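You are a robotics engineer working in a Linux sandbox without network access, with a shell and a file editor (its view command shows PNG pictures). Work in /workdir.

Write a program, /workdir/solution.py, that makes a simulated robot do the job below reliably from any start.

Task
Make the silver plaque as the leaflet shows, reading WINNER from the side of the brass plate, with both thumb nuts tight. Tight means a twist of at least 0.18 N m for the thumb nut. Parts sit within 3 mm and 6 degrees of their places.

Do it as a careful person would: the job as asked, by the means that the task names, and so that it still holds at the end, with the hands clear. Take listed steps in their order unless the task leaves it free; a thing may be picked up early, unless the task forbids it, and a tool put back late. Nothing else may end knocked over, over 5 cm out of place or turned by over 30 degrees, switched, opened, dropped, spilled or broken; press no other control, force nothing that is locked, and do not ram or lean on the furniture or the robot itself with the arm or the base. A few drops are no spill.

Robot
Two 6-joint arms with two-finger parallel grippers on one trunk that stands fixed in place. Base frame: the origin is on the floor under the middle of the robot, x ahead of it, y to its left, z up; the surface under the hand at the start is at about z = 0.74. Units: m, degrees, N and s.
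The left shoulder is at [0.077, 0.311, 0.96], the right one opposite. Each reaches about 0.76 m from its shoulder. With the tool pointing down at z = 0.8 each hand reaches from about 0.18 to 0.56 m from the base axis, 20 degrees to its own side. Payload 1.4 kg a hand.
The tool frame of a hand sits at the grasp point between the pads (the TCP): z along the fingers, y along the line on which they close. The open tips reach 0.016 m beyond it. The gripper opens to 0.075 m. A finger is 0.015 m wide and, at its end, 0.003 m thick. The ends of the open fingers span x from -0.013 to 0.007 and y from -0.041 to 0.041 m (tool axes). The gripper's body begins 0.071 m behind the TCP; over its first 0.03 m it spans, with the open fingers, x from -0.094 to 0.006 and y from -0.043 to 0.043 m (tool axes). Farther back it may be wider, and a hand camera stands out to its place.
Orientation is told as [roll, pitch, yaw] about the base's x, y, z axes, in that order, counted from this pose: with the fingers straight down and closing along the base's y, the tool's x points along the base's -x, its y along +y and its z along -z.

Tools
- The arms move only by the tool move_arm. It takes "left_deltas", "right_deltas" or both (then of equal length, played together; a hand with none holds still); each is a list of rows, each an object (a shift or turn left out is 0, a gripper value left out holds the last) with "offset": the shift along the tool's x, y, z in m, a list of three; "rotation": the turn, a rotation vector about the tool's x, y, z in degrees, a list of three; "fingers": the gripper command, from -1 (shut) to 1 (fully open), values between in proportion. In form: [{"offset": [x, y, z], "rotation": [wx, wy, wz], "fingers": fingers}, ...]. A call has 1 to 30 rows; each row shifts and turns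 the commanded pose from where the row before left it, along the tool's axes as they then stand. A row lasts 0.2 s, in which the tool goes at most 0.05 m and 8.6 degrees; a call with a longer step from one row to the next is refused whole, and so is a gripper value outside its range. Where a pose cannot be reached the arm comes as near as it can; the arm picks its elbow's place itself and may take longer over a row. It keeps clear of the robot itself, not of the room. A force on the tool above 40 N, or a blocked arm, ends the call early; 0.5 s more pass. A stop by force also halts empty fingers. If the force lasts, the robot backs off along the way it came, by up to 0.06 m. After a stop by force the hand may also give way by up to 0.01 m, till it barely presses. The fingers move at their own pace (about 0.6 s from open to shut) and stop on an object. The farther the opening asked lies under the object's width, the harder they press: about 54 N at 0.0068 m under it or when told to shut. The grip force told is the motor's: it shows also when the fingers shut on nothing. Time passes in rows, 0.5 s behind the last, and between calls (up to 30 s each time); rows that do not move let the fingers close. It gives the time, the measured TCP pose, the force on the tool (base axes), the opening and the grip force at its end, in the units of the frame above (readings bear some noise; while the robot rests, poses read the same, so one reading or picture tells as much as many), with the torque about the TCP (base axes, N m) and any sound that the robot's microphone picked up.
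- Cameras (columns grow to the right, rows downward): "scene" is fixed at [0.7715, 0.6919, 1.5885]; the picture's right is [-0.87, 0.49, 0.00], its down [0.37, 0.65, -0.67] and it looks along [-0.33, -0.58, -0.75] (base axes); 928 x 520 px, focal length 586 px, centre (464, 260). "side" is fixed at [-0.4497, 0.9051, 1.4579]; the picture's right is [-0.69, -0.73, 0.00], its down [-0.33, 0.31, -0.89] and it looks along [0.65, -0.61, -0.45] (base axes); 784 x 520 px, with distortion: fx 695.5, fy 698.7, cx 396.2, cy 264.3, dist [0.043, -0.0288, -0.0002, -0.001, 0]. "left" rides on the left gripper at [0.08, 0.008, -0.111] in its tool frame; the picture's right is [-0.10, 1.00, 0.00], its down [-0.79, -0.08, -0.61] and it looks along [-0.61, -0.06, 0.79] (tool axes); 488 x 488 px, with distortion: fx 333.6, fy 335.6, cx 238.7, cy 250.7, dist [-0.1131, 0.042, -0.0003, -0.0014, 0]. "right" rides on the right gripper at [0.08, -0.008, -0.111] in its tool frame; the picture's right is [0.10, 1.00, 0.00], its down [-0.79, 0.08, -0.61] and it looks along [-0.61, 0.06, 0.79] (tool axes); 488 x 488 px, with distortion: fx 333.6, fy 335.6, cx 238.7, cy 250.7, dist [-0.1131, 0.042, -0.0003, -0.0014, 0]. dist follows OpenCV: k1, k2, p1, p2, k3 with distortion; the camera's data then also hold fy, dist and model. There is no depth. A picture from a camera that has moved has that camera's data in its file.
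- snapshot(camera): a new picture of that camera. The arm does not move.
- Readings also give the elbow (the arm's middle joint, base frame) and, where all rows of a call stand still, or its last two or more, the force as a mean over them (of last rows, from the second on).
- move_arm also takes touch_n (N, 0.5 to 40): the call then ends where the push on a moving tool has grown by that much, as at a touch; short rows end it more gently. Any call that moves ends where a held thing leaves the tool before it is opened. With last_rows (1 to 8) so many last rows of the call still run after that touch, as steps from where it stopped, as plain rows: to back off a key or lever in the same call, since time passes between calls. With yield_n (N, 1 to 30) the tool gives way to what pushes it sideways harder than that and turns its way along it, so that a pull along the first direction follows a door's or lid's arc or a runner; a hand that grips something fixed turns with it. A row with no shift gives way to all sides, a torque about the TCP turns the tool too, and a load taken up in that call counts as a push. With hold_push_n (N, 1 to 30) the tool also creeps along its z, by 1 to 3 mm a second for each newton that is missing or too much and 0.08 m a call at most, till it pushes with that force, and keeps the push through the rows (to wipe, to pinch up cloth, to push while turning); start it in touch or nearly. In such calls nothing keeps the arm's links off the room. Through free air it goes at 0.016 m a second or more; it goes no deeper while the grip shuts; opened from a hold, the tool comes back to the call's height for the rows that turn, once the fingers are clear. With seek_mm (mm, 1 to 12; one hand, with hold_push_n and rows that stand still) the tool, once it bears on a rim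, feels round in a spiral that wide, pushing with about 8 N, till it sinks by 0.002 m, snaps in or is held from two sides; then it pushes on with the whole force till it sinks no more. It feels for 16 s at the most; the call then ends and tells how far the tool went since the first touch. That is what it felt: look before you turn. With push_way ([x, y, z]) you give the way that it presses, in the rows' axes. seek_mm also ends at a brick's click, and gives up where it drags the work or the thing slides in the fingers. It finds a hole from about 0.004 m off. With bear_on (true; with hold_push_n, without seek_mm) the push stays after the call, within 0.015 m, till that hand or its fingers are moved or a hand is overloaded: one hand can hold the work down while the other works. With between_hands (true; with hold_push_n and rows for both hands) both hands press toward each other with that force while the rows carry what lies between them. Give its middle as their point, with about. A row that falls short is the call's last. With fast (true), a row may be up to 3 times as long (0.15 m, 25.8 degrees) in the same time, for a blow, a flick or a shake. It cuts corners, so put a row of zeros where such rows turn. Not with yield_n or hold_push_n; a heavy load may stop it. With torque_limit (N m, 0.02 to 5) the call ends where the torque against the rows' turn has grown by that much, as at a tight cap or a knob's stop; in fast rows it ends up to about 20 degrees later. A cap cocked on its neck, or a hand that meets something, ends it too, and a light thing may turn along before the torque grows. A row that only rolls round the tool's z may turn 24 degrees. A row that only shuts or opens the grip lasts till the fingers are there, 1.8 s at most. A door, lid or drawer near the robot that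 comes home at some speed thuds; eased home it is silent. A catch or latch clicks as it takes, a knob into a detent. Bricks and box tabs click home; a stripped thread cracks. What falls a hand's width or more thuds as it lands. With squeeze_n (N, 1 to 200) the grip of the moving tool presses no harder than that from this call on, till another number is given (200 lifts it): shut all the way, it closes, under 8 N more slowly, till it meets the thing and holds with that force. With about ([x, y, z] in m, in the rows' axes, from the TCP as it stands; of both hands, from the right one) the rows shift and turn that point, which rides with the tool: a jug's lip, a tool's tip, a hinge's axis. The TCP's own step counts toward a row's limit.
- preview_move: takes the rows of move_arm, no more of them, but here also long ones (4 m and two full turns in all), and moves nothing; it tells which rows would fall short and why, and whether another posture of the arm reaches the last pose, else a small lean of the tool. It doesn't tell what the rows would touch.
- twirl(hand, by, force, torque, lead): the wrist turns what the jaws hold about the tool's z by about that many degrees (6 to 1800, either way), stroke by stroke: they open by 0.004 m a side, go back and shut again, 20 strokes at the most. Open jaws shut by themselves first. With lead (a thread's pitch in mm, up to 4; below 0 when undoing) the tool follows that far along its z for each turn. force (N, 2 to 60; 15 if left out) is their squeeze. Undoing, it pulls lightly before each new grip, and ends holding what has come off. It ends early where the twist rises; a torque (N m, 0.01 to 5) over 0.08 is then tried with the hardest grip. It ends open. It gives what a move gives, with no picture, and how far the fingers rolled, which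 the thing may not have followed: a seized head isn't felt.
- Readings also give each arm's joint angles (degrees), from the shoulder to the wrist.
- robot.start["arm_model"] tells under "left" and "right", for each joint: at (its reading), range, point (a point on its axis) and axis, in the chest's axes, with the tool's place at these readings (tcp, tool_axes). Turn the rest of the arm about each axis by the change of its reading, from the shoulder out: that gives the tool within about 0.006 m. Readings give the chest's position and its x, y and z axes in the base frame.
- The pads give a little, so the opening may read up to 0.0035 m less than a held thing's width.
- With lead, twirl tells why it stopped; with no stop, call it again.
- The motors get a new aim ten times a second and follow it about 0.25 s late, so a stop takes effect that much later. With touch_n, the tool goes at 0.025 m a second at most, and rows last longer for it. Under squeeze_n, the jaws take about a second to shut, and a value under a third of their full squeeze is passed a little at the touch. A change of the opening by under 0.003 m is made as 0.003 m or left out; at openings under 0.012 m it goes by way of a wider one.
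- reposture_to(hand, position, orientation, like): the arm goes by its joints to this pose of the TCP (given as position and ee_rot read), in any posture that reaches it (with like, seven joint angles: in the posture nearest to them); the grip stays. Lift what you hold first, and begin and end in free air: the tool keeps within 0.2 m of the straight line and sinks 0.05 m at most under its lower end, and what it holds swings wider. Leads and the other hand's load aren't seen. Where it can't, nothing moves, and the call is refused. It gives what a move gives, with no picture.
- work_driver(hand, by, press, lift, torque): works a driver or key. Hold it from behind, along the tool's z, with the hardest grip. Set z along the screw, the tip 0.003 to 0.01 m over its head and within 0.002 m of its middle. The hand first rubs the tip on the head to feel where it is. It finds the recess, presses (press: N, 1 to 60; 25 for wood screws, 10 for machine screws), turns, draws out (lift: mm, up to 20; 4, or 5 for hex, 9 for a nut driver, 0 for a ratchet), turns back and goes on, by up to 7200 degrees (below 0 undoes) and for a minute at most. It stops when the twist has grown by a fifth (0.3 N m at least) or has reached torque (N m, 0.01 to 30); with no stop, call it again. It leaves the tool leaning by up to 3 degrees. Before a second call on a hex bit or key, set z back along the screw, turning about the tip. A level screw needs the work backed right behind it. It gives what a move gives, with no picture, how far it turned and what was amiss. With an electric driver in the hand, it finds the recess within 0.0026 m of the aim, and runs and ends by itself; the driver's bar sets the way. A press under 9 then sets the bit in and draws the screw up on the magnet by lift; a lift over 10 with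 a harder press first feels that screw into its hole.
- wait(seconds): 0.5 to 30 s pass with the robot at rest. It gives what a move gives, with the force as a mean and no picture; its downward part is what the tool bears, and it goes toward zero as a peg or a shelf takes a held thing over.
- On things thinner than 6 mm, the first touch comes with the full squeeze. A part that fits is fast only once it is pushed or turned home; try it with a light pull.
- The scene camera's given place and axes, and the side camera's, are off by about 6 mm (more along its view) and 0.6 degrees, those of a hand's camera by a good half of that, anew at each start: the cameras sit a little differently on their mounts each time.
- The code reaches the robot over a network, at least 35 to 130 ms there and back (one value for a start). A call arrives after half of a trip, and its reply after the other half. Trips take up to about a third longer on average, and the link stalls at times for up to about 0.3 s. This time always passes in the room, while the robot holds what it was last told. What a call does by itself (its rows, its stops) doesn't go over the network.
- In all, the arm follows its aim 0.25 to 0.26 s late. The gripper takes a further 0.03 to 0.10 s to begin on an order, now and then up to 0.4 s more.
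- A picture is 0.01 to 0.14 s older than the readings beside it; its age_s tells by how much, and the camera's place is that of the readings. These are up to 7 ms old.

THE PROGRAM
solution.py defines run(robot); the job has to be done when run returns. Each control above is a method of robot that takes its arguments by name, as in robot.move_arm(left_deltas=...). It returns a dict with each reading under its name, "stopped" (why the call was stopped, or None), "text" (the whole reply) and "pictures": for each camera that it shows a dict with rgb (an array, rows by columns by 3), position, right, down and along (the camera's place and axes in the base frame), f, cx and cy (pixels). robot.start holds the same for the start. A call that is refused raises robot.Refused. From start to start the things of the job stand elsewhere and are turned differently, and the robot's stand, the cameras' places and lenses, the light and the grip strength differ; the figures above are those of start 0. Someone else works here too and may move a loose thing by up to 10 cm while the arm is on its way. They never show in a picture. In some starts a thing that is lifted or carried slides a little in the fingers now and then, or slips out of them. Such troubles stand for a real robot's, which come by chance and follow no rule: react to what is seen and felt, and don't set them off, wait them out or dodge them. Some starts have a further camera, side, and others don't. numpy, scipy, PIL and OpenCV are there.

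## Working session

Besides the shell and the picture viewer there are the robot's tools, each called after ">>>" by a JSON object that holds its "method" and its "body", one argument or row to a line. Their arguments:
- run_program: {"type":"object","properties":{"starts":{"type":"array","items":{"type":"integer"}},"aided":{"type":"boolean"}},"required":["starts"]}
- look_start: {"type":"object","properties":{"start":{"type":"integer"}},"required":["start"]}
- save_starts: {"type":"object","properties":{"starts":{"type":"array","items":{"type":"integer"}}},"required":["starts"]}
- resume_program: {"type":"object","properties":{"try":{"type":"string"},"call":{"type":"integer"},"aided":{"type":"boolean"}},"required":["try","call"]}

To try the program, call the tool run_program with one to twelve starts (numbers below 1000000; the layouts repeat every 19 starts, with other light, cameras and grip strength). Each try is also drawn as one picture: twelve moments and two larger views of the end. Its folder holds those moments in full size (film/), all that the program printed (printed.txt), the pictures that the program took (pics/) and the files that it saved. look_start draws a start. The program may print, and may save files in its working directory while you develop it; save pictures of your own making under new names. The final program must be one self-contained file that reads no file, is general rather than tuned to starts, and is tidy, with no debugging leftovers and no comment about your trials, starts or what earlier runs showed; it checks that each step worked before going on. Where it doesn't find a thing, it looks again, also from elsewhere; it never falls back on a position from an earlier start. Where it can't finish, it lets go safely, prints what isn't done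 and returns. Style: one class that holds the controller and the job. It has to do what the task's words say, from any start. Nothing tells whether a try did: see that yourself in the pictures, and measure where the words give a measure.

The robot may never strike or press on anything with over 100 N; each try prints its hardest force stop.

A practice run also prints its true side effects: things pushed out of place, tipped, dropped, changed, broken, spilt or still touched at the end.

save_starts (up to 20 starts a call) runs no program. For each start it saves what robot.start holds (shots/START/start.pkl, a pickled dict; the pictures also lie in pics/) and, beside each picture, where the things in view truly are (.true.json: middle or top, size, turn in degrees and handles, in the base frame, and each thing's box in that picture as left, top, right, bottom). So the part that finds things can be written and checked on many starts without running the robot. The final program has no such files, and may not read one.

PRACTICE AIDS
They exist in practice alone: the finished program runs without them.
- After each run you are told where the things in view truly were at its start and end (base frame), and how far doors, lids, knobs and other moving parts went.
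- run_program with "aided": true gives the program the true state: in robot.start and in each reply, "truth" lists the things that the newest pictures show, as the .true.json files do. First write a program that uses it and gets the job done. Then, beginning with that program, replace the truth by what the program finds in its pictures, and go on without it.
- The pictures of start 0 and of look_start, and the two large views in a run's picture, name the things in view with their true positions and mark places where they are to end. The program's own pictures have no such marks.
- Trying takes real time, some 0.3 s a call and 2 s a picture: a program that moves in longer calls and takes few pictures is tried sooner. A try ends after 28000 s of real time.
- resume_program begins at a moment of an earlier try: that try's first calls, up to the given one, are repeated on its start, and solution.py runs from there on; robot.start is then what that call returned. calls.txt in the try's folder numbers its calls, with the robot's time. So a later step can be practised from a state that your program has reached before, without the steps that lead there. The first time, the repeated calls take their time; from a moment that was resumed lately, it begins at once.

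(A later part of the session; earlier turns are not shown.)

```bash
cd /workdir; cat src/d_vision.py src/e_find.py
```

```text
    # ---------------------------------------------------------- edge fitting

    @staticmethod
    def make_view(hand, picture):
        """A picture with one image for each colour that edges are sought in."""
        rgb = np.float32(picture['rgb'])
        r, g, b = np.moveaxis(rgb, 2, 0)
        layers = [r - np.maximum(g, b), rgb.min(2), b - (r + g) / 2, r, g - b - np.abs(r - g) / 2, r - g, rgb]
        lens = np.array([[picture['f'], 0, picture['cx']], [0, picture['fy'], picture['cy']], [0, 0, 1]])
        return SimpleNamespace(hand=hand, camera=f'{hand} camera', rgb=rgb, lens=lens, soft={},
                               dist=np.array(picture['dist'], float), size=np.array(rgb.shape[1::-1]),
                               layers=[np.ascontiguousarray(np.maximum(layer, 0)) for layer in layers])

    @staticmethod
    def project(view, points):
        x, y = np.moveaxis(points[..., :2] / np.maximum(points[..., 2:], 1e-3), -1, 0)
        k1, k2, p1, p2 = view.dist[:4]
        square = np.minimum(x * x + y * y, 2)
        gain = 1 + k1 * square + k2 * square ** 2
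        bent = np.stack([x * gain + 2 * p1 * x * y + p2 * (square + 2 * x * x),
                         y * gain + 2 * p2 * x * y + p1 * (square + 2 * y * y)], -1)
        return bent * np.diag(view.lens)[:2] + view.lens[:2, 2]

    def back_project(self, view, pixels, height):
        """The points at this height in the base frame that the pixels show."""
        rays = cv2.undistortPoints(np.array(pixels, float).reshape(-1, 1, 2), view.lens, view.dist)[:, 0]
        camera = self.where(view.camera)
        rays = np.c_[rays, np.ones(len(rays))] @ camera[:3, :3].T
        return camera[:3, 3] + rays * (height - camera[2, 3]) / np.minimum(rays[:, 2:], -0.02)

    @staticmethod
    def hidden(points, planes, margin=0.0, skin=3 * MM):
        """Which points the solids hide from the origin; a margin makes the solids larger."""
        if not len(planes) or not len(points):
            return np.zeros(len(points), bool)
        slope = np.einsum('nk,hpk->nhp', points, planes[..., :3]) + 1e-12
        crossing = (margin - planes[..., 3]) / slope
        enter = np.where(slope < 0, crossing, 0).max(2)
        leave = np.where(slope > 0, crossing, np.inf).min(2)
        return (enter < np.minimum(leave, 1 - skin / np.linalg.norm(points, axis=1, keepdims=True))).any(1)

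    def blockers(self, view, name=None):
        """The solids of the hands, and those of all else but the named thing, in the camera's frame."""
        hands = [other for other, thing in self.things.items() if thing.kind in ('palm', 'finger -1', 'finger 1')]
        others = [other for other, thing in self.things.items() if other not in (name, *hands) and thing.kind != 'guard']
        return self.planes(hands, view.camera), self.planes(others, view.camera)

    def trace(self, view, edges, pose):
        """Edge samples in the camera's frame, their pixels, and their outward normals in the picture."""
        points, along = carry(pose, edges[:, :3]), edges[:, 3:6] @ pose[:3, :3].T
        points = points + unit(np.cross(points, along)) * edges[:, 12:13]
        pixels = self.project(view, points)
        tangents = unit(self.project(view, points + 0.1 * MM * along) - pixels)
        return points, pixels, tangents[:, ::-1] * [-1, 1]

    @staticmethod
    def slopes(view, pose, points, normals):
        """How far the pixels go along the normals for a step of the pose."""
        depth = points[:, 2:]
        pull = np.c_[normals, -(normals * points[:, :2]).sum(1, keepdims=True) / depth] * view.lens[0, 0] / depth
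        return np.c_[pull @ pose[:3, :3], np.cross(points - pose[:3, 3], pull) @ pose[:3, :3]]

    def visible(self, view, shape, pose, blockers):
        """The edge samples that the picture should show."""
        edges = shape.edges
        points, pixels, _ = self.trace(view, edges, pose)
        sight = unit(points) @ pose[:3, :3]
        seen, unseen = edges[:, 6:9], edges[:, 9:12]
        shown = (points[:, 2] > 0.03) & (pixels > 5).all(1) & (pixels < view.size - 6).all(1)
        shown &= (sight * seen).sum(1) <= -0.2 * np.abs(seen).max(1)
        shown &= (sight * unseen).sum(1) >= 0.1 * np.abs(unseen).max(1)
        for planes, margin in ((shape.solids @ inv(pose), -0.6 * MM), (blockers[0], 0.3 * MM), (blockers[1], 0)):
            shown[shown] = ~self.hidden(points[shown], planes, margin)
        return edges[shown]

    @staticmethod
    def contrast(colour, inside, outside):
        """How much two values differ, as a share of their level, in the way that an edge should."""
        if colour == ANY:
            return np.linalg.norm(inside - outside, axis=-1) / (np.maximum(inside, outside).max(-1) + 30)
        return (inside - outside) / (np.maximum(inside, outside) + 12)

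    def hunt(self, view, edges, pose, cov):
        """The pose that suits the picture best among ever closer random tries."""
        root = np.linalg.cholesky(cov + 1e-14 * np.eye(6))
        edges = edges[::len(edges) // 100 + 1]
        best, scale = np.zeros(6), 1.25
        for _ in range(5):
            now = pose @ step(root @ best)
            points, pixels, normals = self.trace(view, edges, now)
            moves = np.stack([self.slopes(view, now, points, np.tile(axis, (len(edges), 1))) @ root
                              for axis in np.eye(2)], 1)
            blur = scale * np.sqrt((moves ** 2).sum((1, 2)).mean())
            if blur < 1.5:
                break
            tries = self.random.normal(size=(int(np.clip(8 * blur ** 2, 300, 9000)), 6)) * scale
            tries[0] = 0
            spots = np.float32(pixels + (tries @ moves.reshape(-1, 6).T).reshape(len(tries), -1, 2))
            reach = int(np.clip(blur / 6, 2, 5))
            score = -0.004 * len(edges) * ((best + tries) ** 2).sum(1)
            for colour in np.unique(edges[:, 13]).astype(int):
                if (colour, reach) not in view.soft:
                    view.soft[colour, reach] = cv2.GaussianBlur(view.layers[colour], (0, 0), reach / 2)
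                chosen = edges[:, 13] == colour
                sides = [lookup(view.soft[colour, reach], spots[:, chosen] + way * reach * normals[chosen])
                         for way in (-1, 1)]
                score += np.minimum(self.contrast(colour, *sides), 0.35 if colour == ANY else 0.7).sum(1)
            best, scale = best + tries[score.argmax()], scale * 0.4
        return pose @ step(root @ best)

    def seek_edges(self, view, edges, pose, radius):
        """Where the picture has each edge within a radius of pixels, and whether it has it at all."""
        _, pixels, normals = self.trace(view, edges, pose)
        offsets = np.arange(-radius - 2.5, radius + 2.6, 0.5)
        lines = pixels[:, None] + normals[:, None] * offsets[:, None]
        offsets, found = offsets[5:-5], np.zeros(len(edges), bool)
        for colour in np.unique(edges[:, 13]).astype(int):
            chosen = np.flatnonzero(edges[:, 13] == colour)
            along = (normals[chosen, ::-1] * [0.7, -0.7])[:, None]
            profile = sum(lookup(view.layers[colour], lines[chosen] + k * along) for k in (-1, 0, 1)) / 3
            drop = profile[:, :-2] - profile[:, 2:]
            drop = np.linalg.norm(drop, axis=-1) if colour == ANY else np.maximum(drop, 0)
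            wide = self.contrast(colour, profile[:, 1:-9], profile[:, 9:-1])
            peak = (drop[:, 4:-4] * np.clip(wide, 0, 0.5) * np.exp(-0.7 * (offsets / radius) ** 2)).argmax(1)
            rows = np.arange(len(chosen))
            near = drop[rows[:, None], peak[:, None] + np.arange(9)]
            weights = np.maximum(near - 0.3 * near[:, 4:5], 0)
            place = offsets[peak] + weights @ np.linspace(-2, 2, 9) / (weights.sum(1) + 1e-9)
            pixels[chosen] += normals[chosen] * (place - EDGE_BLOOM[colour])[:, None]
            found[chosen] = (near[:, 4] > 3) & (wide[rows, peak] > (0.1 if colour == ANY else 0.25))
        return pixels, normals, found

    def fit(self, view, shape, expected, cov, blockers):
        """Fits a model to the picture; None if too little of it is in sight."""
        edges = self.visible(view, shape, expected, blockers)
        if len(edges) < 14:
            return None
        pose = self.hunt(view, edges, expected, cov)
        prior = np.linalg.inv(cov + np.diag(spread(0.02, 0.005) ** 2))
        edges = self.visible(view, shape, pose, blockers)
        if len(edges) < 14:
            return None
        for radius in (4, 3, 2, 2):
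            targets, normals, found = self.seek_edges(view, edges, pose, radius)
            for _ in range(3):
                points, pixels, _ = self.trace(view, edges, pose)
                misses = ((pixels - targets) * normals).sum(1)
                slopes = self.slopes(view, pose, points, normals)
                weights = found / (1 + (misses / (0.3 * radius)) ** 2) / (0.3 ** 2 * max(1, found.sum() / 30))
                information, gradient = slopes.T * weights @ slopes, slopes.T * weights @ misses
                moved = gap(expected, pose)
                pose = pose @ step(-np.linalg.solve(information + prior, gradient + prior @ moved))
        good = found & (np.abs(misses) < 1)
        return SimpleNamespace(pose=pose, information=information, pull=information @ moved - gradient,
                               share=good.mean(), count=good.sum(), strain=moved @ prior @ moved,
                               edges=edges, targets=targets, normals=normals, misses=misses, found=found)

    def track(self, view, name, doubt=None):
        """Corrects the filter by a thing's look: True if seen, False if missing, None if out of sight."""
        thing = self.things[name]
        expected, jacobian = self.relative(view.camera, name)
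        blockers = self.blockers(view, name)
        if thing.kind == 'jaws':
            blockers = blockers[0][:0], blockers[1][:0]
        cov = jacobian @ self.cov @ jacobian.T + (0 if doubt is None else turned(doubt, thing.local))
        result = self.last = self.fit(view, thing.model, expected, cov, blockers)
        if result is None:
            return None
        if result.share < (0.5 if doubt is None else 0.6) or result.count < 12 or result.strain > 35:
            return False
        if thing.kind in STROKES and len(result.edges) > 0.7 * len(thing.model.edges):
            likeness = self.likeness(view, result.pose)
            if list(STROKES)[likeness.argmax()] != thing.kind:
                return False
        if doubt is not None:
            thing.local = thing.local @ inv(expected) @ result.pose
            self.loosen(name, doubt)
            return self.track(view, name)
        self.update(jacobian, result.information, result.pull)
        return True

    # --------------------------------------------------------- finding parts

    def loose(self, *kinds):
        """The tiles and nuts that lie about."""
        return [name for name, thing in self.things.items()
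                if thing.parent is None and thing.kind in (kinds or (*STROKES, 'nut'))]

    def middle(self, name):
        return carry(self.where(name), self.things[name].model.middle)[0]

    def ground(self, points):
        """The height of what a small part would lie on at these points."""
        names = [name for name in ('mat', 'rest', 'base', 'backing', 'window') if not self.root(name)]
        planes = self.planes(names)
        heights = np.arange(TABLE - 0.0005, TABLE + 0.06, MM)
        probes = np.ones((len(points), len(heights), 4))
        probes[..., :2], probes[..., 2] = np.array(points)[:, None, :2], heights
        inside = (np.einsum('nzk,hpk->nzhp', probes, planes).max(3) < 0).any(2)
        return np.where(inside, heights + 0.0005, TABLE).max(1)

    def likeness(self, view, poses):
        """How much tiles at these poses in the camera's frame look like each sign."""
        patches = lookup(view.layers[INK], self.project(view, carry(poses, TILE_GRID)))
        patches = unit(patches - patches.mean(-1, keepdims=True))
        return patches @ np.array([MODELS[kind].pattern for kind in STROKES]).T

    def lay(self, view, pixel, shape, turns, anchor):
        """Poses for a part that rests in each of these turns and shows its anchor point at the pixel."""
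        height = TABLE + 0.009
        for _ in range(2):
            height = self.ground(self.back_project(view, pixel, height + 0.015))[0]
        offsets = turns[:, :3, :3] @ anchor
        heights = height + offsets[:, 2] - carry(turns, shape.points)[..., 2].min(1)
        poses = turns.copy()
        poses[:, :3, 3] = self.back_project(view, np.tile(pixel, (len(turns), 1)), heights[:, None]) - offsets
        return poses

    @staticmethod
    def resting_doubt(pose, sideways, yaw):
        """A part that lies flat is sure in height and tilt; one that leans is not."""
        flat = abs(pose[2, 2]) > 0.9999
        return spread([sideways, sideways, 0.5 if flat else 4], [0.5 if flat else 7] * 2 + [yaw])

    def best_fit(self, view, guesses, sideways, yaw):
        """The best of some (kind, pose, bonus) guesses after fitting, as (score, kind, pose, doubt)."""
        camera, blockers = self.where(view.camera), self.blockers(view)
        best = (0, None, None, None)
        for kind, pose, bonus in guesses:
            doubt = self.resting_doubt(pose, sideways, yaw)
            result = self.fit(view, MODELS[kind], inv(camera) @ pose, turned(doubt, pose), blockers)
            if result is None or result.count < 25:
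                continue
            score = result.share + bonus - 0.003 * result.strain
            if kind in STROKES:
                score = (score + self.likeness(view, result.pose)[list(STROKES).index(kind)]) / 2
            if score > best[0]:
                best = score, kind, camera @ result.pose, self.resting_doubt(pose, 10, 10)
        return best

    def identify_tile(self, view, pixels):
        """Matches the outline of a blue patch, then the sign on it."""
        ways = circle(1) / np.linalg.norm(circle(1)[0])
        extent = (pixels @ ways.T).max(0) + 0.4
        centre = extent @ ways / 8
        shape = MODELS['L']
        poses = self.lay(view, centre, shape, TILE_TURNS, np.array([0, 0, 16 * MM]))
        seen = inv(self.where(view.camera)) @ poses
        corners = self.project(view, carry(seen, shape.points[1::2]))
        misfit = np.abs((corners @ ways.T).max(1) - extent).mean(1) / (extent - ways @ centre).mean()
        bonus = np.where(tilt_of(poses) < 1, 0, -0.06)
        facing = (seen[:, :3, 2] * unit(seen[:, :3, 3])).sum(1) < -0.25
        chosen = np.argsort(np.where(facing, misfit - bonus, np.inf))[:40]
        nudges = np.array([shift(x, y) for x, y in product((-1.3, 0, 1.3), repeat=2)])
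        likeness = self.likeness(view, seen[chosen, None] @ nudges) + bonus[chosen, None, None]
        guesses = {}
        for k, nudge, sign in zip(*np.unravel_index(np.argsort(-likeness, None)[:25], likeness.shape)):
            if likeness[k, nudge, sign] > 0.4:
                k = chosen[k]
                guesses.setdefault((sign, bonus[k]), (list(STROKES)[sign], poses[k] @ nudges[nudge], bonus[k]))
        return self.best_fit(view, list(guesses.values())[:4], 2, 6)

    def identify_nut(self, view, pixels):
        """Tries a nut standing, then on its head and on its side."""
        poses = self.lay(view, pixels.mean(0), MODELS['nut'], NUT_TURNS, np.array([0, 0, 14 * MM]))
        guesses = [('nut', pose, 0 if abs(pose[2, 2]) > 0.99 else -0.05) for pose in poses]
        best = self.best_fit(view, guesses[:2], 4, 8)
        return best if best[0] > 0.85 else max(best, self.best_fit(view, guesses[2:], 4, 8), key=lambda b: b[0])

    def patches(self, view, mask):
        """The pixels of those patches of a mask that could be a small part in the open."""
        count, labels, stats, centres = cv2.connectedComponentsWithStats(np.uint8(mask))
        pieces = [k for k in np.argsort(-stats[:, 4]) if k and stats[k, 4] >= 5]
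        camera, blockers = self.where(view.camera), self.blockers(view)
        screens = np.concatenate([blockers[0], self.planes(['leaflet'], view.camera)])
        while pieces:
            point = self.back_project(view, centres[pieces[0]], TABLE + 0.025)
            scale = view.lens[0, 0] * MM / np.linalg.norm(point - camera[:3, 3])
            group, centre = pieces[:1], centres[pieces[0]]
            for _ in range(2):
                group = pieces[:1] + [k for k in pieces[1:] if np.linalg.norm(centres[k] - centre) < 17 * scale]
                centre = (stats[group, :2].min(0) + (stats[group, :2] + stats[group, 2:4]).max(0)) / 2
            pieces = [k for k in pieces if k not in group]
            size = (stats[group, :2] + stats[group, 2:4]).max(0) - stats[group, :2].min(0)
            x, y, _ = carry(inv(self.where('bench')), point)[0] / MM
            if scale > 0.6 and 18 < size.max() / scale < 58 and stats[group, 4].sum() > 60 * scale ** 2 \
                    and abs(x) < 540 and -150 < y < 460 and not self.hidden(carry(inv(camera), point), screens)[0]:
                yield np.argwhere(np.isin(labels, group))[:, ::-1]

    def discover(self, view, known):
        """Adds the tiles and nuts that the picture shows besides the known things."""
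        r, g, b = np.moveaxis(cv2.GaussianBlur(view.rgb, (0, 0), 0.8), 2, 0)
        free = np.ones(r.shape, np.uint8)
        for name in known:
            self.blank_out(view, free, name)
        blue = (b - (r + g) / 2 > 0.36 * (b + 10)) & (b > 1.2 * g)
        brass = (g - b - 0.5 * np.abs(r - g) > 0.27 * (g + 10)) & (r > 0.7 * g)
        for mask, identify in ((blue, self.identify_tile), (brass, self.identify_nut)):
            for pixels in list(self.patches(view, mask & (free > 0)))[:8]:
                score, kind, pose, doubt = identify(view, pixels)
                self.trial = score, kind, pose, pixels.mean(0)
                if score < 0.68:
                    continue
                middle = carry(pose, MODELS[kind].middle)[0]
                for name in self.loose():
                    if name not in known and np.linalg.norm(self.middle(name) - middle) < 0.022:
                        self.forget(name)
                self.found += 1
                name = f'{kind} {self.found}'
                self.add(name, kind, None, pose, doubt)
                if self.track(view, name):
                    self.blank_out(view, free, name)
                    known.append(name)
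                else:
                    self.forget(name)

    def blank_out(self, view, mask, name):
        """Clears a mask where the thing shows blue or brass."""
        thing = self.things[name]
        patches = [thing.model.points] if hasattr(thing.model, 'middle') else []
        if name == 'base':
            patches = [cloud(oblong(124, 30, y=-47), 0, 1)] + [cloud(circle(6, x), 0, 30) for x in (-STUD, STUD)]
        for points in patches:
            points = carry(inv(self.where(view.camera)) @ self.where(name), points)
            if points[:, 2].min() > 0.02:
                hull = cv2.convexHull(np.int32(self.project(view, points).round()))
                cv2.fillConvexPoly(mask, hull, 0)
                cv2.polylines(mask, [hull], True, 0, 3)

    def snapshot(self, hand):
        picture = self.robot.snapshot(camera=hand)['pictures'][hand]
        view = self.make_view(hand, picture)
        self.fade_slack(hand)
        return view

    def doubt(self, name):
        """How far a thing may have been nudged without notice, along its parent's axes."""
        if self.root(name):
            return spread(4, 7 if name not in BIG else 2)
        if name in BIG:
            return spread([4, 4, 1.5], [1, 0.3, 1])
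        return self.resting_doubt(self.where(name), 5, 12)

    def study(self, view, search=True):
        """Tracks all that the picture shows; tells for each thing in sight whether it is there."""
        if self.arms[view.hand].opening > OPEN - 0.6:
            self.track(view, f'{view.hand} jaws')
        small = [name for name, thing in self.things.items() if hasattr(thing.model, 'middle')]
        camera = self.where(view.camera)[:3, 3]
        names = [*BIG, *(name for name in small if np.linalg.norm(self.middle(name) - camera) < 0.45)]
        sights = {name: self.track(view, name) for name in names}
        missing = [name for name in names if sights[name] is False]
        if missing and not any(sights[name] for name in names if self.root(name) != view.hand):
            slots = self.arms[view.hand].slots
            self.cov[slots, slots][-6:, -6:] += np.diag(3 * SLACK) ** 2
            sights.update({name: self.track(view, name) for name in missing})
        for name in missing:
            if not sights[name] and (name in BIG or np.linalg.norm(self.middle(name) - camera) < 0.3):
                sights[name] = self.track(view, name, self.doubt(name))
        if search:
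            gone = [name for name in self.loose() if sights.get(name) is False]
            self.discover(view, [name for name in ['base', *small] if name not in gone])
        return sights

    def look(self, hand, search=False):
        return self.study(self.snapshot(hand), search)
```

```bash
cd /workdir; cat src/f_move.py src/g_hold.py
```

```text
    # ---------------------------------------------------------------- motion

    def call(self, control, **arguments):
        """Runs one of the robot's controls and takes in its readings."""
        self.state = getattr(self.robot, control)(**arguments)
        for hand in HANDS:
            self.take_readings(hand)
        return self.state

    def play(self, paths, openings=None, **options):
        """Sends joint aims, a list for each hand, as rows; False if the robot stopped early."""
        openings = openings or {}
        poses = {hand: [self.chain(hand, q)[0] for q in (self.arms[hand].aim, *path)] for hand, path in paths.items()}
        rows = {hand: [] for hand in paths}
        aims = {hand: [] for hand in paths}
        for k in range(max(map(len, paths.values()))):
            ends = {hand: [poses[hand][min(j, len(poses[hand]) - 1)] for j in (k, k + 1)] for hand in paths}
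            gaps = {hand: gap(*ends[hand]) for hand in paths}
            parts = 1 + int(max(max(np.linalg.norm(six[:3]) / 0.049, np.linalg.norm(six[3:]) / (8.5 * DEG))
                                for six in gaps.values()))
            for hand, part in product(paths, range(parts)):
                six = gap(step(gaps[hand] * part / parts), step(gaps[hand] * (part + 1) / parts))
                row = {'offset': six[:3].tolist(), 'rotation': (six[3:] / DEG).tolist()}
                if hand in openings:
                    row['fingers'] = float(np.clip(2 * openings[hand] / OPEN - 1, -1, 1))
                rows[hand].append(row)
                aims[hand].append(paths[hand][min(k, len(paths[hand]) - 1)])
        for first in range(0, len(next(iter(rows.values()))), 30):
            for hand in paths:
                self.arms[hand].aim = aims[hand][first:first + 30][-1]
            reply = self.call('move_arm', **{f'{hand}_deltas': rows[hand][first:first + 30] for hand in paths},
                              **options)
            if reply['stopped']:
                for hand in paths:
                    self.regain(hand)
                return False
        for hand in paths:
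            self.arms[hand].aim = paths[hand][-1]
        return True

    def regain(self, hand):
        """After a stop the robot's aim is unknown: sets it to where the tool stands."""
        arm = self.arms[hand]
        arm.aim = arm.q.copy()
        try:
            self.call('reposture_to', hand=hand, position=self.state[f'{hand}_position'],
                      orientation=self.state[f'{hand}_ee_rot'], like=self.state[f'{hand}_joint angles'])
        except self.robot.Refused:
            pass

    def give(self, hand, q, press):
        """How far the joints yield to the load, and to pressing down with (newtons, point in the tool's frame)."""
        arm = self.arms[hand]
        pose, axes, points = self.chain(hand, q)
        return sum(np.cross(axes, carry(pose, point) - points)[:, 2] * force
                   for force, point in ((arm.weight, arm.centre), (-press[0], press[1]))) / STIFFNESS

    def lead(self, hand, path, press, point):
        """Aims that run ahead of a joint path by as much as load and friction hold each joint back."""
        arm = self.arms[hand]
        changes = np.diff([arm.q, *path], axis=0)
        return [self.bounded(hand, q + self.give(hand, q, (force, point)) + arm.lag * np.tanh(change / (0.02 * DEG)))
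                for q, change, force in zip(path, changes, np.broadcast_to(press, len(path)))]

    def follow(self, paths, openings=None, press=0, point=np.zeros(3)):
        """Goes along joint paths; an empty hand learns from its arrival how much the joints lag."""
        starts = {hand: self.arms[hand].q for hand in paths}
        done = self.play({hand: self.lead(hand, path, press, point) for hand, path in paths.items()}, openings)
        for hand, path in paths.items():
            arm = self.arms[hand]
            recent = path[-1] - [starts[hand], *path][max(0, len(path) - 3)]
            lag = (arm.aim - arm.q) * np.sign(recent)
            telling = (np.abs(recent) > 0.6 * DEG) & (lag > 0) & (lag < 2.5 * LAG)
            if done and not arm.weight and not np.any(press):
                arm.lag = np.where(telling, arm.lag + 0.1 * (lag - arm.lag), arm.lag)
        return done

    def sweep(self, ways, **options):
        """Takes the tools through lists of true poses, one pose a row."""
        paths = {}
        for hand, poses in ways.items():
            arm = self.arms[hand]
            push = np.tanh((self.angles(hand, poses[-1], arm.push) - arm.q) / (0.1 * DEG))
            paths[hand] = [self.angles(hand, pose, push) for pose in poses]
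        return self.follow(paths, **options)

    def glide(self, targets, pace=6, **options):
        """Moves the tools straight to true poses, by pace millimetres a row at most."""
        gaps = {hand: gap(self.where(hand), target) for hand, target in targets.items()}
        count = 2 + int(max(np.linalg.norm(six * [1, 1, 1, 0.12, 0.12, 0.12]) for six in gaps.values()) / (pace * MM))
        return self.sweep({hand: [self.where(hand) @ step(six * k / count) for k in range(1, count + 1)]
                           for hand, six in gaps.items()}, **options)

    def settle(self, hand, target, tolerance):
        """Corrects the tool's position, sideways by the wrist alone, which moves in finer steps; gives the miss (mm)."""
        arm = self.arms[hand]
        for _ in range(5):
            miss = gap(self.where(hand), target)[:3] / MM
            if abs(miss[2]) > 2.2 or np.hypot(*miss[:2]) > 4:
                self.glide({hand: target})
            elif np.hypot(*miss[:2]) > tolerance:
                change = np.zeros(6)
                change[3:5] = np.linalg.lstsq(self.tool(hand)[1][:2, 3:5], miss[:2] * MM, rcond=0.2)[0]
                self.follow({hand: [arm.q + change * (np.abs(change) > 0.15 * DEG)]})
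            else:
                break
        return np.linalg.norm(gap(self.where(hand), target)[:3]) / MM

    def fingers(self, openings, **options):
        return self.play({hand: [self.arms[hand].aim] for hand in openings}, openings, **options)

    def held(self, hand):
        return [name for name, thing in self.things.items()
                if thing.parent == hand and hasattr(thing.model, 'points')]

    def clearance(self, hand, poses, opening, ignore=(), load=True):
        """The least distance (mm) of the hand and its load from all else, for each tool pose."""
        fingers = FINGER_POINTS + [0, opening / 2 * MM, 0]
        points = np.vstack([fingers, fingers * [1, -1, 1], PALM_POINTS] + [
            carry(self.things[name].local, self.things[name].model.points) for name in self.held(hand) if load])
        margins = np.zeros(len(points))
        margins[2 * len(fingers):][:len(PALM_POINTS)] = 8 * MM
        planes = self.planes([name for name in self.things if self.root(name) != hand and name not in ignore])
        least = []
        for pose in poses:
            near = planes[(planes @ pose[:, 3]).max(1) < 0.25] @ pose
            distances = (near[..., :3] @ points.T + near[..., 3:]).max(1) - margins
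            least.append(distances.min(initial=0.1) / MM)
        return np.array(least)

    def hoist(self, hand, q, height):
        """The posture with the arm swung up at the shoulder until the tool is at that height."""
        q = q.copy()
        for _ in range(40):
            if self.actual(hand, q)[0][2, 3] >= height:
                break
            q = self.bounded(hand, q + np.array([0, -1, 0, 0.6, 0, 0]) * DEG)
        return q

    def route(self, hand, goal, opening):
        """A joint path to the goal: the lowest one that keeps clear, else the clearest."""
        start = self.arms[hand].q
        best = (-np.inf, None)
        for height in (0, 0.82, 0.85, 0.88, 0.93, 1.0):
            corners = [start, self.hoist(hand, start, height), self.hoist(hand, goal, height), goal]
            path = []
            for a, b in zip(corners, corners[1:]):
                count = int(np.ceil(np.abs((b - a) * [1.9, 1.9, 1.6, 1, 1, 1]).max() / (6.5 * DEG)))
                path += [a + (b - a) * k / count for k in range(1, count + 1)]
            path = path or [goal]
            poses = [self.actual(hand, q)[0] for q in (start, *path)]
            clear = self.clearance(hand, poses, opening)
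            away = [np.linalg.norm(poses[end][:3, 3] - np.array(poses)[:, :3, 3], axis=1) / MM for end in (0, -1)]
            needed = np.minimum(22, np.minimum(clear[0] + 0.3 * away[0], clear[-1] + 0.3 * away[1]) - 4)
            margin = (clear - needed).min()
            if margin > best[0]:
                best = margin, path
            if margin >= 0:
                break
        return best[1]

    def travel(self, targets, openings=None):
        """Takes the tools round all obstacles to true poses."""
        paths = {}
        for hand, target in targets.items():
            opening = max(self.arms[hand].opening, (openings or {}).get(hand, 0))
            path = self.route(hand, self.angles(hand, target), opening)
            before = [self.arms[hand].q, *path][-2]
            paths[hand] = path[:-1] + [before + (path[-1] - before) * share for share in (0.6, 0.88, 1)]
        return self.follow(paths, openings)

    def park(self, *hands):
        targets = {hand: shift(270, 450 * self.arms[hand].side, 950) @ DOWN for hand in hands}
        targets = {hand: pose for hand, pose in targets.items()
                   if np.linalg.norm(gap(self.where(hand), pose)[:3]) > 0.04}
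        if targets:
            self.travel(targets)

    def vantage(self, hand, point, distance, facing=(0, 0, 1), yaw=None, tilt=None):
        """A tool pose that shows the point from about that distance (m), with its cost."""
        count = 1500
        angles = self.random.uniform([-140, -40, -35], [140, 45, 35], (count, 3))
        poses = np.array([turn('z', z) @ turn('y', -y) @ turn('x', x) @ DOWN for z, y, x in angles])
        cameras = poses @ self.things[f'{hand} camera'].local
        rays = np.c_[self.random.uniform([-0.2, -0.4], [0.2, -0.12], (count, 2)), np.ones(count)]
        rays = unit((cameras[:, :3, :3] @ rays[..., None])[..., 0])
        ranges = distance * self.random.uniform(1, 1.7, count)
        poses[:, :3, 3] = point - rays * ranges[:, None] - cameras[:, :3, 3]
        q, cost = self.postures(hand, poses)
        cost = cost + 2 * ranges / distance - 4 * np.minimum(-rays @ facing, 0.9) \
            + 0.4 * np.abs(q - self.arms[hand].q).max(1)
        for wanted, angle in zip((yaw, tilt), angles.T):
            cost += 0 if wanted is None else np.abs(angle - wanted) / 15
        for k in np.argsort(cost)[:150]:
            if np.isfinite(cost[k]) and self.clearance(hand, poses[k:k + 1], OPEN)[0] > 24:
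                return poses[k], cost[k]
        return None, np.inf

    def inspect(self, point, distance, hands=HANDS, **wishes):
        """Looks at a point with the free hand that does it best."""
        options = {hand: self.vantage(hand, point, distance, **wishes) for hand in hands if not self.held(hand)}
        hand = min(options, key=lambda name: options[name][1], default=None)
        if hand is None or options[hand][0] is None:
            return {}
        self.park(*[other for other in HANDS if other != hand and not self.held(other)])
        self.travel({hand: options[hand][0]}, {hand: OPEN})
        return self.look(hand, search=True)

    # ----------------------------------------------------------------- survey

    def on_bench(self, x, y, z=0):
        """A point in the base frame, from millimetres along the row and away from the rest's middle."""
        return (self.where('bench') @ shift(x, y, z))[:3, 3]

    def find_bench(self, views):
        """Places the work's furniture by the red strip; False if the pictures do not show it."""
        points = []
        for view in views:
            r, g, b = np.moveaxis(cv2.GaussianBlur(view.rgb, (0, 0), 1), 2, 0)
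            count, labels, stats, _ = cv2.connectedComponentsWithStats(np.uint8((r > 2 * g) & (r > 1.8 * b) & (r > 50)))
            if count > 1 and stats[1:, 4].max() > 1200:
                pieces = 1 + np.flatnonzero(stats[1:, 4] > 0.3 * stats[1:, 4].max())
                points.append(self.back_project(view, np.argwhere(np.isin(labels, pieces))[:, ::-1], TABLE + 0.029))
        if not points:
            return False
        x = np.mean([np.median(cloud_[:, 0]) for cloud_ in points])
        low, high = np.percentile(np.vstack(points)[:, 1], [1, 99])
        if high - low < 0.28:
            return False
        self.add('bench', 'camera', None, shift(x / MM - 43, (low + high) / 2 / MM, TABLE / MM + 9) @ turn('z', -90),
                 spread([15, 15, 0.1], [0.02, 0.02, 1]))
        for name, y, z in (('rest', 0, 0), ('mat', 0, 0), ('leaflet', 0, 0),
                           ('window', -45, 12), ('backing', 43, 12), ('base', 171, 24)):
            sigma = spread([2, 2, 0.15], [0.1, 0.03, 0.5]) * bool(len(MODELS[name].edges))
            self.add(name, name, 'bench', shift(0, y, z), sigma)
        return True

    def calibrate(self):
        """Finds the work, and learns the arms' errors from the strips as seen in different postures."""
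        for x, y in ((350, 190), (420, 150), (300, 260)):
            self.travel({hand: shift(x, y * self.arms[hand].side, 970) @ DOWN for hand in HANDS},
                        dict.fromkeys(HANDS, OPEN))
            shots = [(self.snapshot(hand), self.state, self.arms[hand].aim) for hand in HANDS]
            if self.find_bench([shot[0] for shot in shots]):
                break
        else:
            raise RuntimeError('the strips were not found')
        prior = self.cov.copy()
        for view, _, _ in shots:
            self.study(view, search=False)
        for hand, other in (HANDS, HANDS[::-1]):
            side = self.arms[hand].side
            self.park(other)
            for along, distance, yaw, tilt in ((150, 0.24, 75, -10), (120, 0.2, 0, 30), (140, 0.19, -75, 0)):
                pose, _ = self.vantage(hand, self.on_bench(-side * along, 20, 20), distance, yaw=yaw * side, tilt=tilt)
                if pose is not None:
                    self.travel({hand: pose})
                    shots.append((self.snapshot(hand), self.state, self.arms[hand].aim))
                    self.study(shots[-1][0], search=False)
        now = self.state, {hand: self.arms[hand].aim for hand in HANDS}
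        for search in (False, True):
            size = len(prior)
            self.cov[:size, :size] = prior
            for view, self.state, self.arms[view.hand].aim in shots:
                self.take_readings(view.hand)
                self.fade_slack(view.hand)
                self.study(view, search=False)
        self.state = now[0]
        for hand in HANDS:
            self.arms[hand].aim = now[1][hand]
            self.take_readings(hand)

    def survey(self, hands=HANDS):
        """Looks over both sides of the mat for the tiles and nuts."""
        for hand in hands:
            for y, distance in ((-10, 0.26), (130, 0.26), (250, 0.26)):
                self.inspect(self.on_bench(-310 * self.arms[hand].side, y, 10), distance, [hand])

    # --------------------------------------------------------------- planning

    def reach_costs(self, poses, choices):
        """How awkward each grasp of a thing is, by hand and by pose of the thing."""
        tools = poses[:, None] @ choices.poses
        costs = np.full((2, *tools.shape[:2]), np.inf)
        downward = tools[..., 2, 2] < -0.6
        for k, hand in enumerate(HANDS):
            costs[k, downward] = self.postures(hand, tools[downward])[1]
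        return costs + choices.costs / 2

    def room(self, hand, tool, width, ignore):
        """The cost of a grasp for what stands near it, and the opening that suits it."""
        if not np.isfinite(self.postures(hand, np.array([shift(z=HOVER) @ tool, tool @ shift(z=-HOVER)]))[1]).all():
            return np.inf, OPEN
        ignore = [*ignore, *(name for name in self.things if self.root(name))]
        options = []
        for side in (8.5, 6, 4, 2.5):
            clear = self.clearance(hand, [shift(z=3) @ tool], width + 2 * side, ignore, load=False)[0]
            options.append((5 * np.exp(-min(clear, side) / 2) - 0.01 * side if clear > 0.5 else np.inf,
                            width + 2 * side))
            if clear > side:
                break
        return min(options)

    def plan(self, name, goals, spots=(), choices=None, hands=HANDS):
        """The first move of the cheapest way to bring a thing to one of the goals, or None.

        The thing may be set down at spots on the way, to be taken anew or by the other hand.
        """
        choices = choices or self.things[name].model.grasps
        poses = np.array([self.where(name), *goals, *spots])
        ends = slice(1, 1 + len(goals))
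        costs = self.reach_costs(poses, choices)
        costs[[hand not in hands for hand in HANDS]] = np.inf
        costs[:, ends, ~choices.fitting] = np.inf
        useful = np.flatnonzero(np.isfinite(costs).any((0, 1)))
        costs = np.float32(np.concatenate(costs[..., useful], 1))
        ignore = [name, *(other for other, thing in self.things.items() if thing.parent == name == 'base')]
        openings = {}
        for _ in range(400 * bool(len(useful))):
            ahead = np.full(len(poses), np.inf, np.float32)
            ahead[ends] = 0
            for _ in range(4 if len(spots) else 1):
                onward = (costs + ahead[:, None]).min(0)
                ahead[ends.stop:] = REGRASP + (costs[ends.stop:] + onward).min(1, initial=np.inf)
            onward = (costs + ahead[:, None]).min(0)
            total = (costs[0] + onward).min()
            if not np.isfinite(total):
                break
            way = [(0, (costs[0] + onward).argmin())]
            for _ in range(5):
                place = (costs[:, way[-1][1]] + ahead).argmin()
                way.append((place, way[-1][1]))
                if place < ends.stop:
                    break
                way.append((place, (costs[place] + onward).argmin()))
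            fresh = [case for case in way if case not in openings]
            for place, column in fresh:
                hand, k = HANDS[column // len(useful)], useful[column % len(useful)]
                cost, openings[place, column] = self.room(hand, poses[place] @ choices.poses[k], choices.widths[k], ignore)
                costs[place, column] += cost
            if not fresh:
                place, column = way[1]
                k = useful[column % len(useful)]
                return SimpleNamespace(hand=HANDS[column // len(useful)], grasp=choices.poses[k], cost=total,
                                       width=choices.widths[k], place=place - 1, final=place < ends.stop,
                                       opening=openings[way[0]], release=openings[way[1]])
        return None

    def free_spots(self, name):
        """Poses on the bench in which a small part could be set down."""
        shape = self.things[name].model
        grid = np.array([(x, y, 10, 1 / MM) for x in range(-330, 331, 30) for y in range(-75, 196, 30)]) * MM
        others = [other for other in self.things if other not in (name, 'mat') and not self.root(other)]
        planes = self.planes(others, 'bench')
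        room = np.min([(planes @ (grid + [0, 0, z * MM, 0]).T).max(1).min(0) for z in (0, 15)], 0)
        turns = [turn('z', yaw) @ rest for rest in shape.rests for yaw in range(0, 360, 45)]
        turns = [shift(z=-carry(pose, shape.points)[:, 2].min() / MM) @ pose for pose in turns]
        return np.array([shift(x / MM, y / MM) @ pose for x, y, _, _ in grid[room > 0.038] for pose in turns])

    # --------------------------------------------------------------- handling

    def gripping(self, hand, width):
        """Whether the fingers press on something of about that width."""
        return abs(self.arms[hand].opening - width + 1) < 3.5 and self.state[f'{hand}_finger_force'] > 5

    def grip(self, name, moves, squeeze):
        """Shuts the hands on a thing; False if it is no longer there or is not caught."""
        def tools(back):
            return {move.hand: self.where(name) @ move.grasp @ shift(z=-back) for move in moves}

        openings = {move.hand: move.opening for move in moves}
        self.park(*[hand for hand in HANDS if hand not in openings])
        self.travel(tools(HOVER), openings)
        for _ in range(3):
            if not any([self.look(hand).get(name) for hand in openings]) or name not in self.things:
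                return False
            if all(np.linalg.norm(gap(self.where(hand), pose)[:2]) < 5 * MM for hand, pose in tools(HOVER).items()):
                break
            self.glide(tools(HOVER))
        arrived = self.glide(tools(0))
        for hand, pose in tools(0).items():
            arrived = arrived and self.settle(hand, pose, 1.5) < 4.5
        if arrived:
            self.fingers(dict.fromkeys(openings, 0), squeeze_n=squeeze)
            if all(self.gripping(move.hand, move.width) for move in moves):
                return True
        self.let_go(openings)
        self.loosen(name, spread([2, 2, 0.2], [0.3, 0.3, 2]))
        return False

    def let_go(self, openings):
        """Takes the strain off the hands, opens them and draws them back along their fingers."""
        for hand in openings:
            self.arms[hand].weight, self.arms[hand].centre = 0, np.zeros(3)
        self.play({hand: [self.arms[hand].q] for hand in openings})
        self.fingers(openings, squeeze_n=200)
        self.glide({hand: self.where(hand) @ shift(z=-HOVER) for hand in openings}, 8)

    def take(self, name, move):
        """Picks a thing up; from then on it rides on the hand."""
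        if not self.grip(name, [move], self.things[name].model.squeeze):
            return False
        shifted = gap(inv(move.grasp), self.relative(move.hand, name)[0])[:3] @ move.grasp[:3, :3]
        self.attach(name, move.hand, spread([0.7, 0.5, 0.5], [0.7, 1, 0.7]),
                    shift(shifted[0] / MM, 0, shifted[2] / MM) @ inv(move.grasp))
        arm, thing = self.arms[move.hand], self.things[name]
        arm.weight, arm.centre, arm.width = thing.model.weight, thing.local[:3, 3].copy(), move.width
        return self.bring(name, shift(z=HOVER) @ self.where(name))

    def holder(self, name, pose):
        """The hand that holds a thing, with the tool's pose that gives the thing this pose."""
        thing = self.things[name]
        return {thing.parent: pose @ inv(thing.local)}

    def bring(self, name, pose, pace=6, **options):
        """Moves a held thing straight to a pose; False if the arm was stopped or the thing has left it."""
        hand = self.things[name].parent
        return self.glide(self.holder(name, pose), pace, **options) and self.gripping(hand, self.arms[hand].width)

    def guide(self, name, poses, **options):
        """Takes a held thing through poses, one a row; False if the arm was stopped or the thing has left it."""
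        thing = self.things[name]
        return self.sweep({thing.parent: [pose @ inv(thing.local) for pose in poses]}, **options) \
            and self.gripping(thing.parent, self.arms[thing.parent].width)

    def leave(self, name, parent, opening, sigma):
        """Lets go of a held thing where it is."""
        hand = self.things[name].parent
        self.attach(name, parent, sigma)
        self.let_go({hand: opening})
        return self.look(hand).get(name)
```

```bash
cd /workdir; cat src/h_job.py; ls runs; cat dev/world.py dev/lg.py dev/pm.py dev/off.py
```

```text
    # -------------------------------------------------------------- the base

    def bear(self, holds, pose):
        """Moves the base with both hands, raising the weight they allow for until it is truly there."""
        for _ in range(5):
            if not self.glide({hand: pose @ hold for hand, hold in holds.items()}) \
                    or not all(self.gripping(hand, self.arms[hand].width) for hand in HANDS):
                return False
            sags = {hand: ((pose @ hold)[2, 3] - self.where(hand)[2, 3]) / MM for hand, hold in holds.items()}
            if max(map(abs, sags.values())) < 3:
                return True
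            for hand, sag in sags.items():
                self.arms[hand].weight = np.clip(self.arms[hand].weight + 0.17 * sag, 1, 9)
        return False

    def carry_base(self, goal, height, width):
        """One try at carrying the base, held at that height by its studs or nuts, to a pose on the bench."""
        bench = self.where('bench')
        moves = [self.plan('base', [bench @ goal], (), post_grasps(-self.arms[hand].side * STUD, height, width), [hand])
                 for hand in HANDS]
        if None in moves or not self.grip('base', moves, 50):
            return False
        holds = {hand: self.relative('base', hand)[0] for hand in HANDS}
        for arm in self.arms.values():
            arm.weight, arm.width = 4, width
        bench, start = self.where('bench'), self.things['base'].local
        way = [shift(*start[:2, 3] / MM, 50) @ turn('z', gap(np.eye(4), start)[5] / DEG),
               shift(*goal[:2, 3] / MM, 50) @ turn('z', gap(np.eye(4), goal)[5] / DEG)]
        way.insert(1, way[0] @ step(gap(*way) / 2))
        carried = all(self.bear(holds, bench @ pose) for pose in way)
        if carried:
            self.glide({hand: bench @ shift(z=2) @ goal @ holds[hand] for hand in HANDS}, 4)
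        self.glide({hand: self.where(hand) for hand in HANDS}, press=np.array([1.5, 3.5]))
        ends = [inv(bench) @ self.where(hand) @ inv(holds[hand]) for hand in HANDS]
        self.attach('base', 'bench', spread([3, 3, 1], [1, 0.2, 1]),
                    shift(*(ends[0][:2, 3] + ends[1][:2, 3]) / 2 / MM, goal[2, 3] / MM))
        self.let_go({move.hand: move.release for move in moves})
        return all([self.look(hand).get('base') for hand in HANDS]) and carried

    # ------------------------------------------------------------ the strips

    def over_studs(self, end, first, second, x=0, y=0, swing=0):
        """A strip's pose with the hole at that end at the first height and the other at the second."""
        slope = end * (first - second) / (2 * STUD) / DEG
        return self.where('base') @ shift(end * STUD + x, y, first) @ turn('z', swing / (2 * STUD) / DEG) \
            @ turn('y', -slope) @ shift(-end * STUD)

    def holes(self, name):
        """Where a strip's holes are from the feet of their studs (mm), left and right."""
        ends = np.array([(-STUD, 0, 0), (STUD, 0, 0)])
        return carry(self.relative('base', name)[0], ends * MM) / MM - ends

    def watch(self, name, hands):
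        """Looks at a held thing, which may have slid in the fingers and nudged the base; False if it is not seen."""
        self.loosen(name, spread(0.3, [0.15, 0.4, 0.15]))
        self.loosen('base', spread([0.4, 0.4, 0.05], [0.05, 0.02, 0.1]))
        return any([self.look(hand).get(name) for hand in hands])

    def thread(self, name, level):
        """Lowers a held strip over one stud and then the other, while the free hand watches."""
        thing = self.things[name]
        other, end = HANDS[thing.parent == 'left'], self.arms[thing.parent].side
        base = self.where('base')
        self.inspect((base @ shift(end * STUD, 0, 25))[:3, 3], 0.15, [other],
                     facing=base[:3, :3] @ unit(np.array([0.55 * end, -0.2, 0.8])))
        here = self.relative('base', name)[0]
        if not (self.bring(name, shift(z=42 - here[2, 3] / MM) @ self.where(name))
                and self.bring(name, self.over_studs(end, 37, 47), 10)):
            return False
        for _ in range(12):
            if not self.watch(name, HANDS):
                return False
            self.say('holes', self.holes(name)[::-end].ravel())
            first, second = self.holes(name)[::-end, 2]
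            if first > 25.5:
                start, side = self.over_studs(end, 34, 44), end
                way = [self.over_studs(end, 28 + z, 41 + z, x, y) for x, y, z in SPIRAL]
            elif second > 25:
                start, side = self.over_studs(end, 19, 34), -end
                way = [self.over_studs(end, 19, 28 + z, swing=1.5 * y) for _, y, z in SPIRAL]
            else:
                return self.bring(name, self.where('base') @ shift(z=level + 1), 4)
            if not (self.bring(name, start, 4) and self.guide(name, way, press=1.3 * FIRMER,
                                                              point=(thing.local @ shift(side * STUD))[:3, 3])):
                return False
        return False

    def stack_backing(self):
        """Lays the backing on the window strip, which frees the far half of the rest."""
        def goal(height):
            return self.where('window') @ shift(0, -4, STRIP + height)

        move = self.plan('backing', [goal(0)])
        return bool(move) and self.take('backing', move) and self.bring('backing', goal(18)) \
            and self.watch('backing', [move.hand]) and self.bring('backing', goal(1), 4) \
            and self.leave('backing', 'bench', move.release, spread([2, 2, 0.5], [0.3, 0.1, 1]))

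    def fit_strip(self, name, level):
        """One try at putting a strip over the studs."""
        move = self.plan(name, [self.where('base') @ shift(z=level)])
        if not (move and self.take(name, move) and self.thread(name, level)):
            return False
        self.leave(name, 'base', move.release, spread([0.7, 0.7, 2], [1.5, 0.4, 0.2]))
        self.look(HANDS[move.hand == 'left'])
        self.say('seated', self.holes(name).ravel())
        if np.abs(self.holes(name) - [0, 0, level]).max() > 3:
            return False
        self.attach(name, 'base', spread([0.3, 0.3, 0.1], [0.05, 0.02, 0.08]), shift(z=level))
        return True

    # ----------------------------------------------------- the nuts and tiles

    def fetch(self, name, goals):
        """Brings a small part to hover over one of the goals on the base; gives the last move, or None."""
        for _ in range(6):
            self.square_up(name)
            move = self.plan(name, self.where('base') @ goals)
            if move is None or move.cost > REGRASP + 2:
                spots = self.free_spots(name)
                move = self.plan(name, self.where('base') @ goals, self.where('bench') @ spots)
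            if move is None or not self.take(name, move):
                return None
            self.say('fetch', name, move.hand, move.final, round(float(move.cost), 1), move.opening)
            parent, move.goal = ('base', goals[move.place]) if move.final else ('bench', spots[move.place - len(goals)])
            if not (self.travel(self.holder(name, self.where(parent) @ shift(z=HOVER) @ move.goal))
                    and self.gripping(move.hand, move.width) and self.watch(name, [move.hand])):
                return None
            if move.final:
                return move
            if not (self.bring(name, self.where('bench') @ shift(z=0.5) @ move.goal, 4, press=0.5)
                    and self.leave(name, None, move.release, spread([2, 2, 0.7], [2, 2, 4]))):
                return None
        return None

    def square_up(self, name):
        """A nut looks alike all round: turns its frame so that its y lies level."""
        thing = self.things[name]
        if thing.kind == 'nut':
            up = self.where(name)[2, :3]
            self.attach(name, None, spread(2, 3), thing.local @ turn('z', np.arctan2(-up[1], -up[0]) / DEG))

    def fit_nut(self, name, end):
        """One try at putting a nut on a stud and twisting it tight."""
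        move = self.fetch(name, np.array([shift(end * STUD, 0, 2 * STRIP) @ turn('z', yaw) for yaw in range(0, 360, 30)]))
        if move is None:
            return False
        for _ in range(8):
            def over(x, y, z):
                return self.where('base') @ shift(x, y, 28 - 2 * STRIP + z) @ move.goal

            if not (self.bring(name, over(0, 0, 6), 4)
                    and self.guide(name, [over(*point) for point in SPIRAL], press=2 * FIRMER)
                    and self.watch(name, [move.hand])):
                return False
            self.say('nut', gap(move.goal, self.relative('base', name)[0]) / spread(1, 1))
            if self.relative('base', name)[0][2, 3] < 26.5 * MM:
                break
        self.check('nut on')
        for _ in range(4):
            reply = self.call('twirl', hand=move.hand, by=720, force=15, torque=TWIST, lead=1.25)
            self.say(reply['stopped'], [line for line in reply['text'].split('\n') if not line.startswith(('left_', 'right_', 'chest'))], self.relative('base', move.hand)[0][:3, 3] / MM, self.arms[move.hand].opening)
            if 'tight' in reply['text'] or reply['stopped']:
                break
        self.regain(move.hand)
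        self.leave(name, 'base', OPEN, spread([1, 1, 5], [2, 2, 0]))
        self.say('nut', gap(move.goal, self.relative('base', name)[0]) / spread(1, 1))
        return True

    def fit_tile(self, name, window):
        """One try at a tile: a corner dips into the window, slides into its corner, and the tile is righted."""
        yaws = (0, 180) if self.things[name].kind in ('I', 'N', 'star') else (0,)
        move = self.fetch(name, np.array([shift((window - 3.5) * PITCH, 0, STRIP) @ turn('z', yaw) for yaw in yaws]))
        if move is None:
            return False
        side = -self.arms[move.hand].side

        def dipped(inset, height, lean):
            return self.where('window') @ shift((window - 3.5) * PITCH + side * (13 - inset), inset - 15, STRIP + height) \
                @ turn('y', side * lean) @ turn('x', lean) @ shift(-13 * side, 15) @ turn('z', yaws[move.place])

        stages = np.array([(3, 4, 7, 0), (3, -1.5, 7, 0.4), (-4.5, -2, 7, 1), (-3, -5, 0, 1.5), (0, -6, 0, 1.5)])
        rows = np.array([np.interp(range(19), (0, 4, 10, 15, 18), column) for column in stages.T]).T
        for _ in range(6):
            if not (self.bring(name, dipped(3, 6, 7), 4) and self.watch(name, [move.hand])
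                    and self.guide(name, [dipped(*row[:3]) for row in rows], press=rows[:, 3])
                    and self.watch(name, [move.hand])):
                return False
            self.say('tile', gap(move.goal, self.relative('base', name)[0]) / spread(1, 1))
            if self.relative('base', name)[0][2, 3] < 13.5 * MM:
                break
        else:
            return False
        seen = self.leave(name, 'base', move.release, spread([0.7, 0.7, 2], [3, 3, 1]))
        self.say('tile in', seen, gap(move.goal, self.relative('base', name)[0]) / spread(1, 1))
        return True

002_start0
003_start0
004_start0
004_start10
004_start5
005_start2
005_start5
006_start0
007_start0
008_start10
008_start17
008_start23
008_start8
009_start23
010_start23
011_start23
012_start23
013_start0
014_start23
015_start23
016_start2
017_start2
017_start5
from off import *
L=pickle.load(open('/workdir/tmp/layouts.pkl','rb'))
def world(s):
    R=SimpleNamespace(start=pickle.load(open(f'/workdir/shots/{s}/start.pkl','rb')))
    m=PlaqueMaker(R);bench(m,*L[s][0])
    for k,t in enumerate(L[s][1]):
        n=t['name']
        kind='nut' if 'nut' in n else 'star' if 'star' in n else n.split()[1].upper() if 'letter' in n else None
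        if not kind: continue
        T=turn('z',t.get('yaw') or 0)@turn('y',t.get('tilt') or 0)
        if kind!='nut' and 0<(t.get('tilt') or 0)<45: T=turn('x',np.sign(t['centre'][1])*-t['tilt'])@turn('z',t['yaw'])
        T[:3,3]=np.array(t['centre'])-T[:3,:3]@[0,0,.011 if kind=='nut' else .010]
        m.add(f'{kind} {k}',kind,None,T,spread(1,1))
    return m
import sys,pickle,glob,numpy as np
run=glob.glob(f'/workdir/runs/{sys.argv[1]}*')[0];a,b=int(sys.argv[2]),int(sys.argv[3])
for l in pickle.load(open(run+'/log.pkl','rb')):
    if a<=l['n']<=b:
        r=l['r'];hs=[h for h in('left','right') if h+'_deltas' in l['kw'] or l['kw'].get('hand')==h]
        print(l['n'],l['kind'],l['kw'].get('camera',''),*[f"{h[0]} rows {len(l['kw'].get(h+'_deltas',[]))} p {r[h+'_position']} w {r[h+'_gripper_width']} f {r[h+'_finger_force']} F {r[h+'_contact_force']}" for h in hs],r.get('stopped') or '')
import sys,glob,os;sys.path.insert(0,'/workdir/dev')
from mont import mont
run=glob.glob(f'/workdir/runs/{sys.argv[1]}*')[0];a,b=int(sys.argv[2]),int(sys.argv[3])
fs=[f for f in sorted(glob.glob(run+'/dbg/*.jpg')) if a<=int(f[-8:-4])<=b][:12]
n=len(fs);mont(fs,min(n,2 if n<=2 else 3 if n<=6 else 4),'/workdir/tmp/m.png',1 if n<=2 else .8 if n<=6 else .64,[f[-8:-4] for f in fs])
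"""offline replay helpers"""
import sys,pickle,time,json,glob; sys.path.insert(0,'/workdir/dev')
from core import *
from mont import mont
np.set_printoptions(precision=2,suppress=True,linewidth=190)
def loadpic(f):
    p=json.load(open(f[:-4]+'.json'));p['rgb']=cv2.imread(f)[:,:,::-1].copy();return p
def frames(run):
    L=pickle.load(open(f'/workdir/runs/{run}/log.pkl','rb'));out=[]
    files=[f for f in sorted(glob.glob(f'/workdir/runs/{run}/pics/*.png')) if '/000_' not in f]
    S=[l for l in L if l['kind']=='snapshot']
    for l,f in zip(S,files):
        h=l['kw']['camera']
        if h in HANDS: out.append((h,l['state'],l['cmd'][h],l.get('pic') or loadpic(f)))
    return out
def setstate(m,h,state,cmd):
    m.state=state;T=np.eye(4);T[:3,3]=cmd[0];T[:3,:3]=cmd[1]
    m.arms[h].aim=m.solve(lambda a:m.nominal(h,a),T,m.read_joints(h))[0];m.take_readings(h);m.fade_slack(h)
def draw(im,r,col=(0,255,0),k=1):
    if r is None: return
    for u,e,f in zip(r.targets,r.misses,r.found): cv2.circle(im,tuple(np.round((u+.5)*k-.5).astype(int)),1,col if f and abs(e)<1 else (255,0,255),-1)
def bench(m,xb,yc):
    m.add('bench','camera',None,shift((xb-.157)*1e3,yc*1e3,749)@turn('z',-90),spread([3,3,.1],[.02,.02,.3]))
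    for n,y,z,s in(('rest',0,0,1),('mat',0,0,1),('leaflet',0,0,1),('window',-45,12,1),('backing',43,12,1),('base',172,24,1)):
        m.add(n,n,'bench',shift(0,y,z),spread([2,2,.2],[.1,.03,.5]))
def state(f):
    d=pickle.load(open(f,'rb'));m=PlaqueMaker.__new__(PlaqueMaker);hand,pic=d.pop('view');m.__dict__.update(d)
    for t in m.things.values(): t.model=MODELS[t.kind]
    return m,m.make_view(hand,pic)
```

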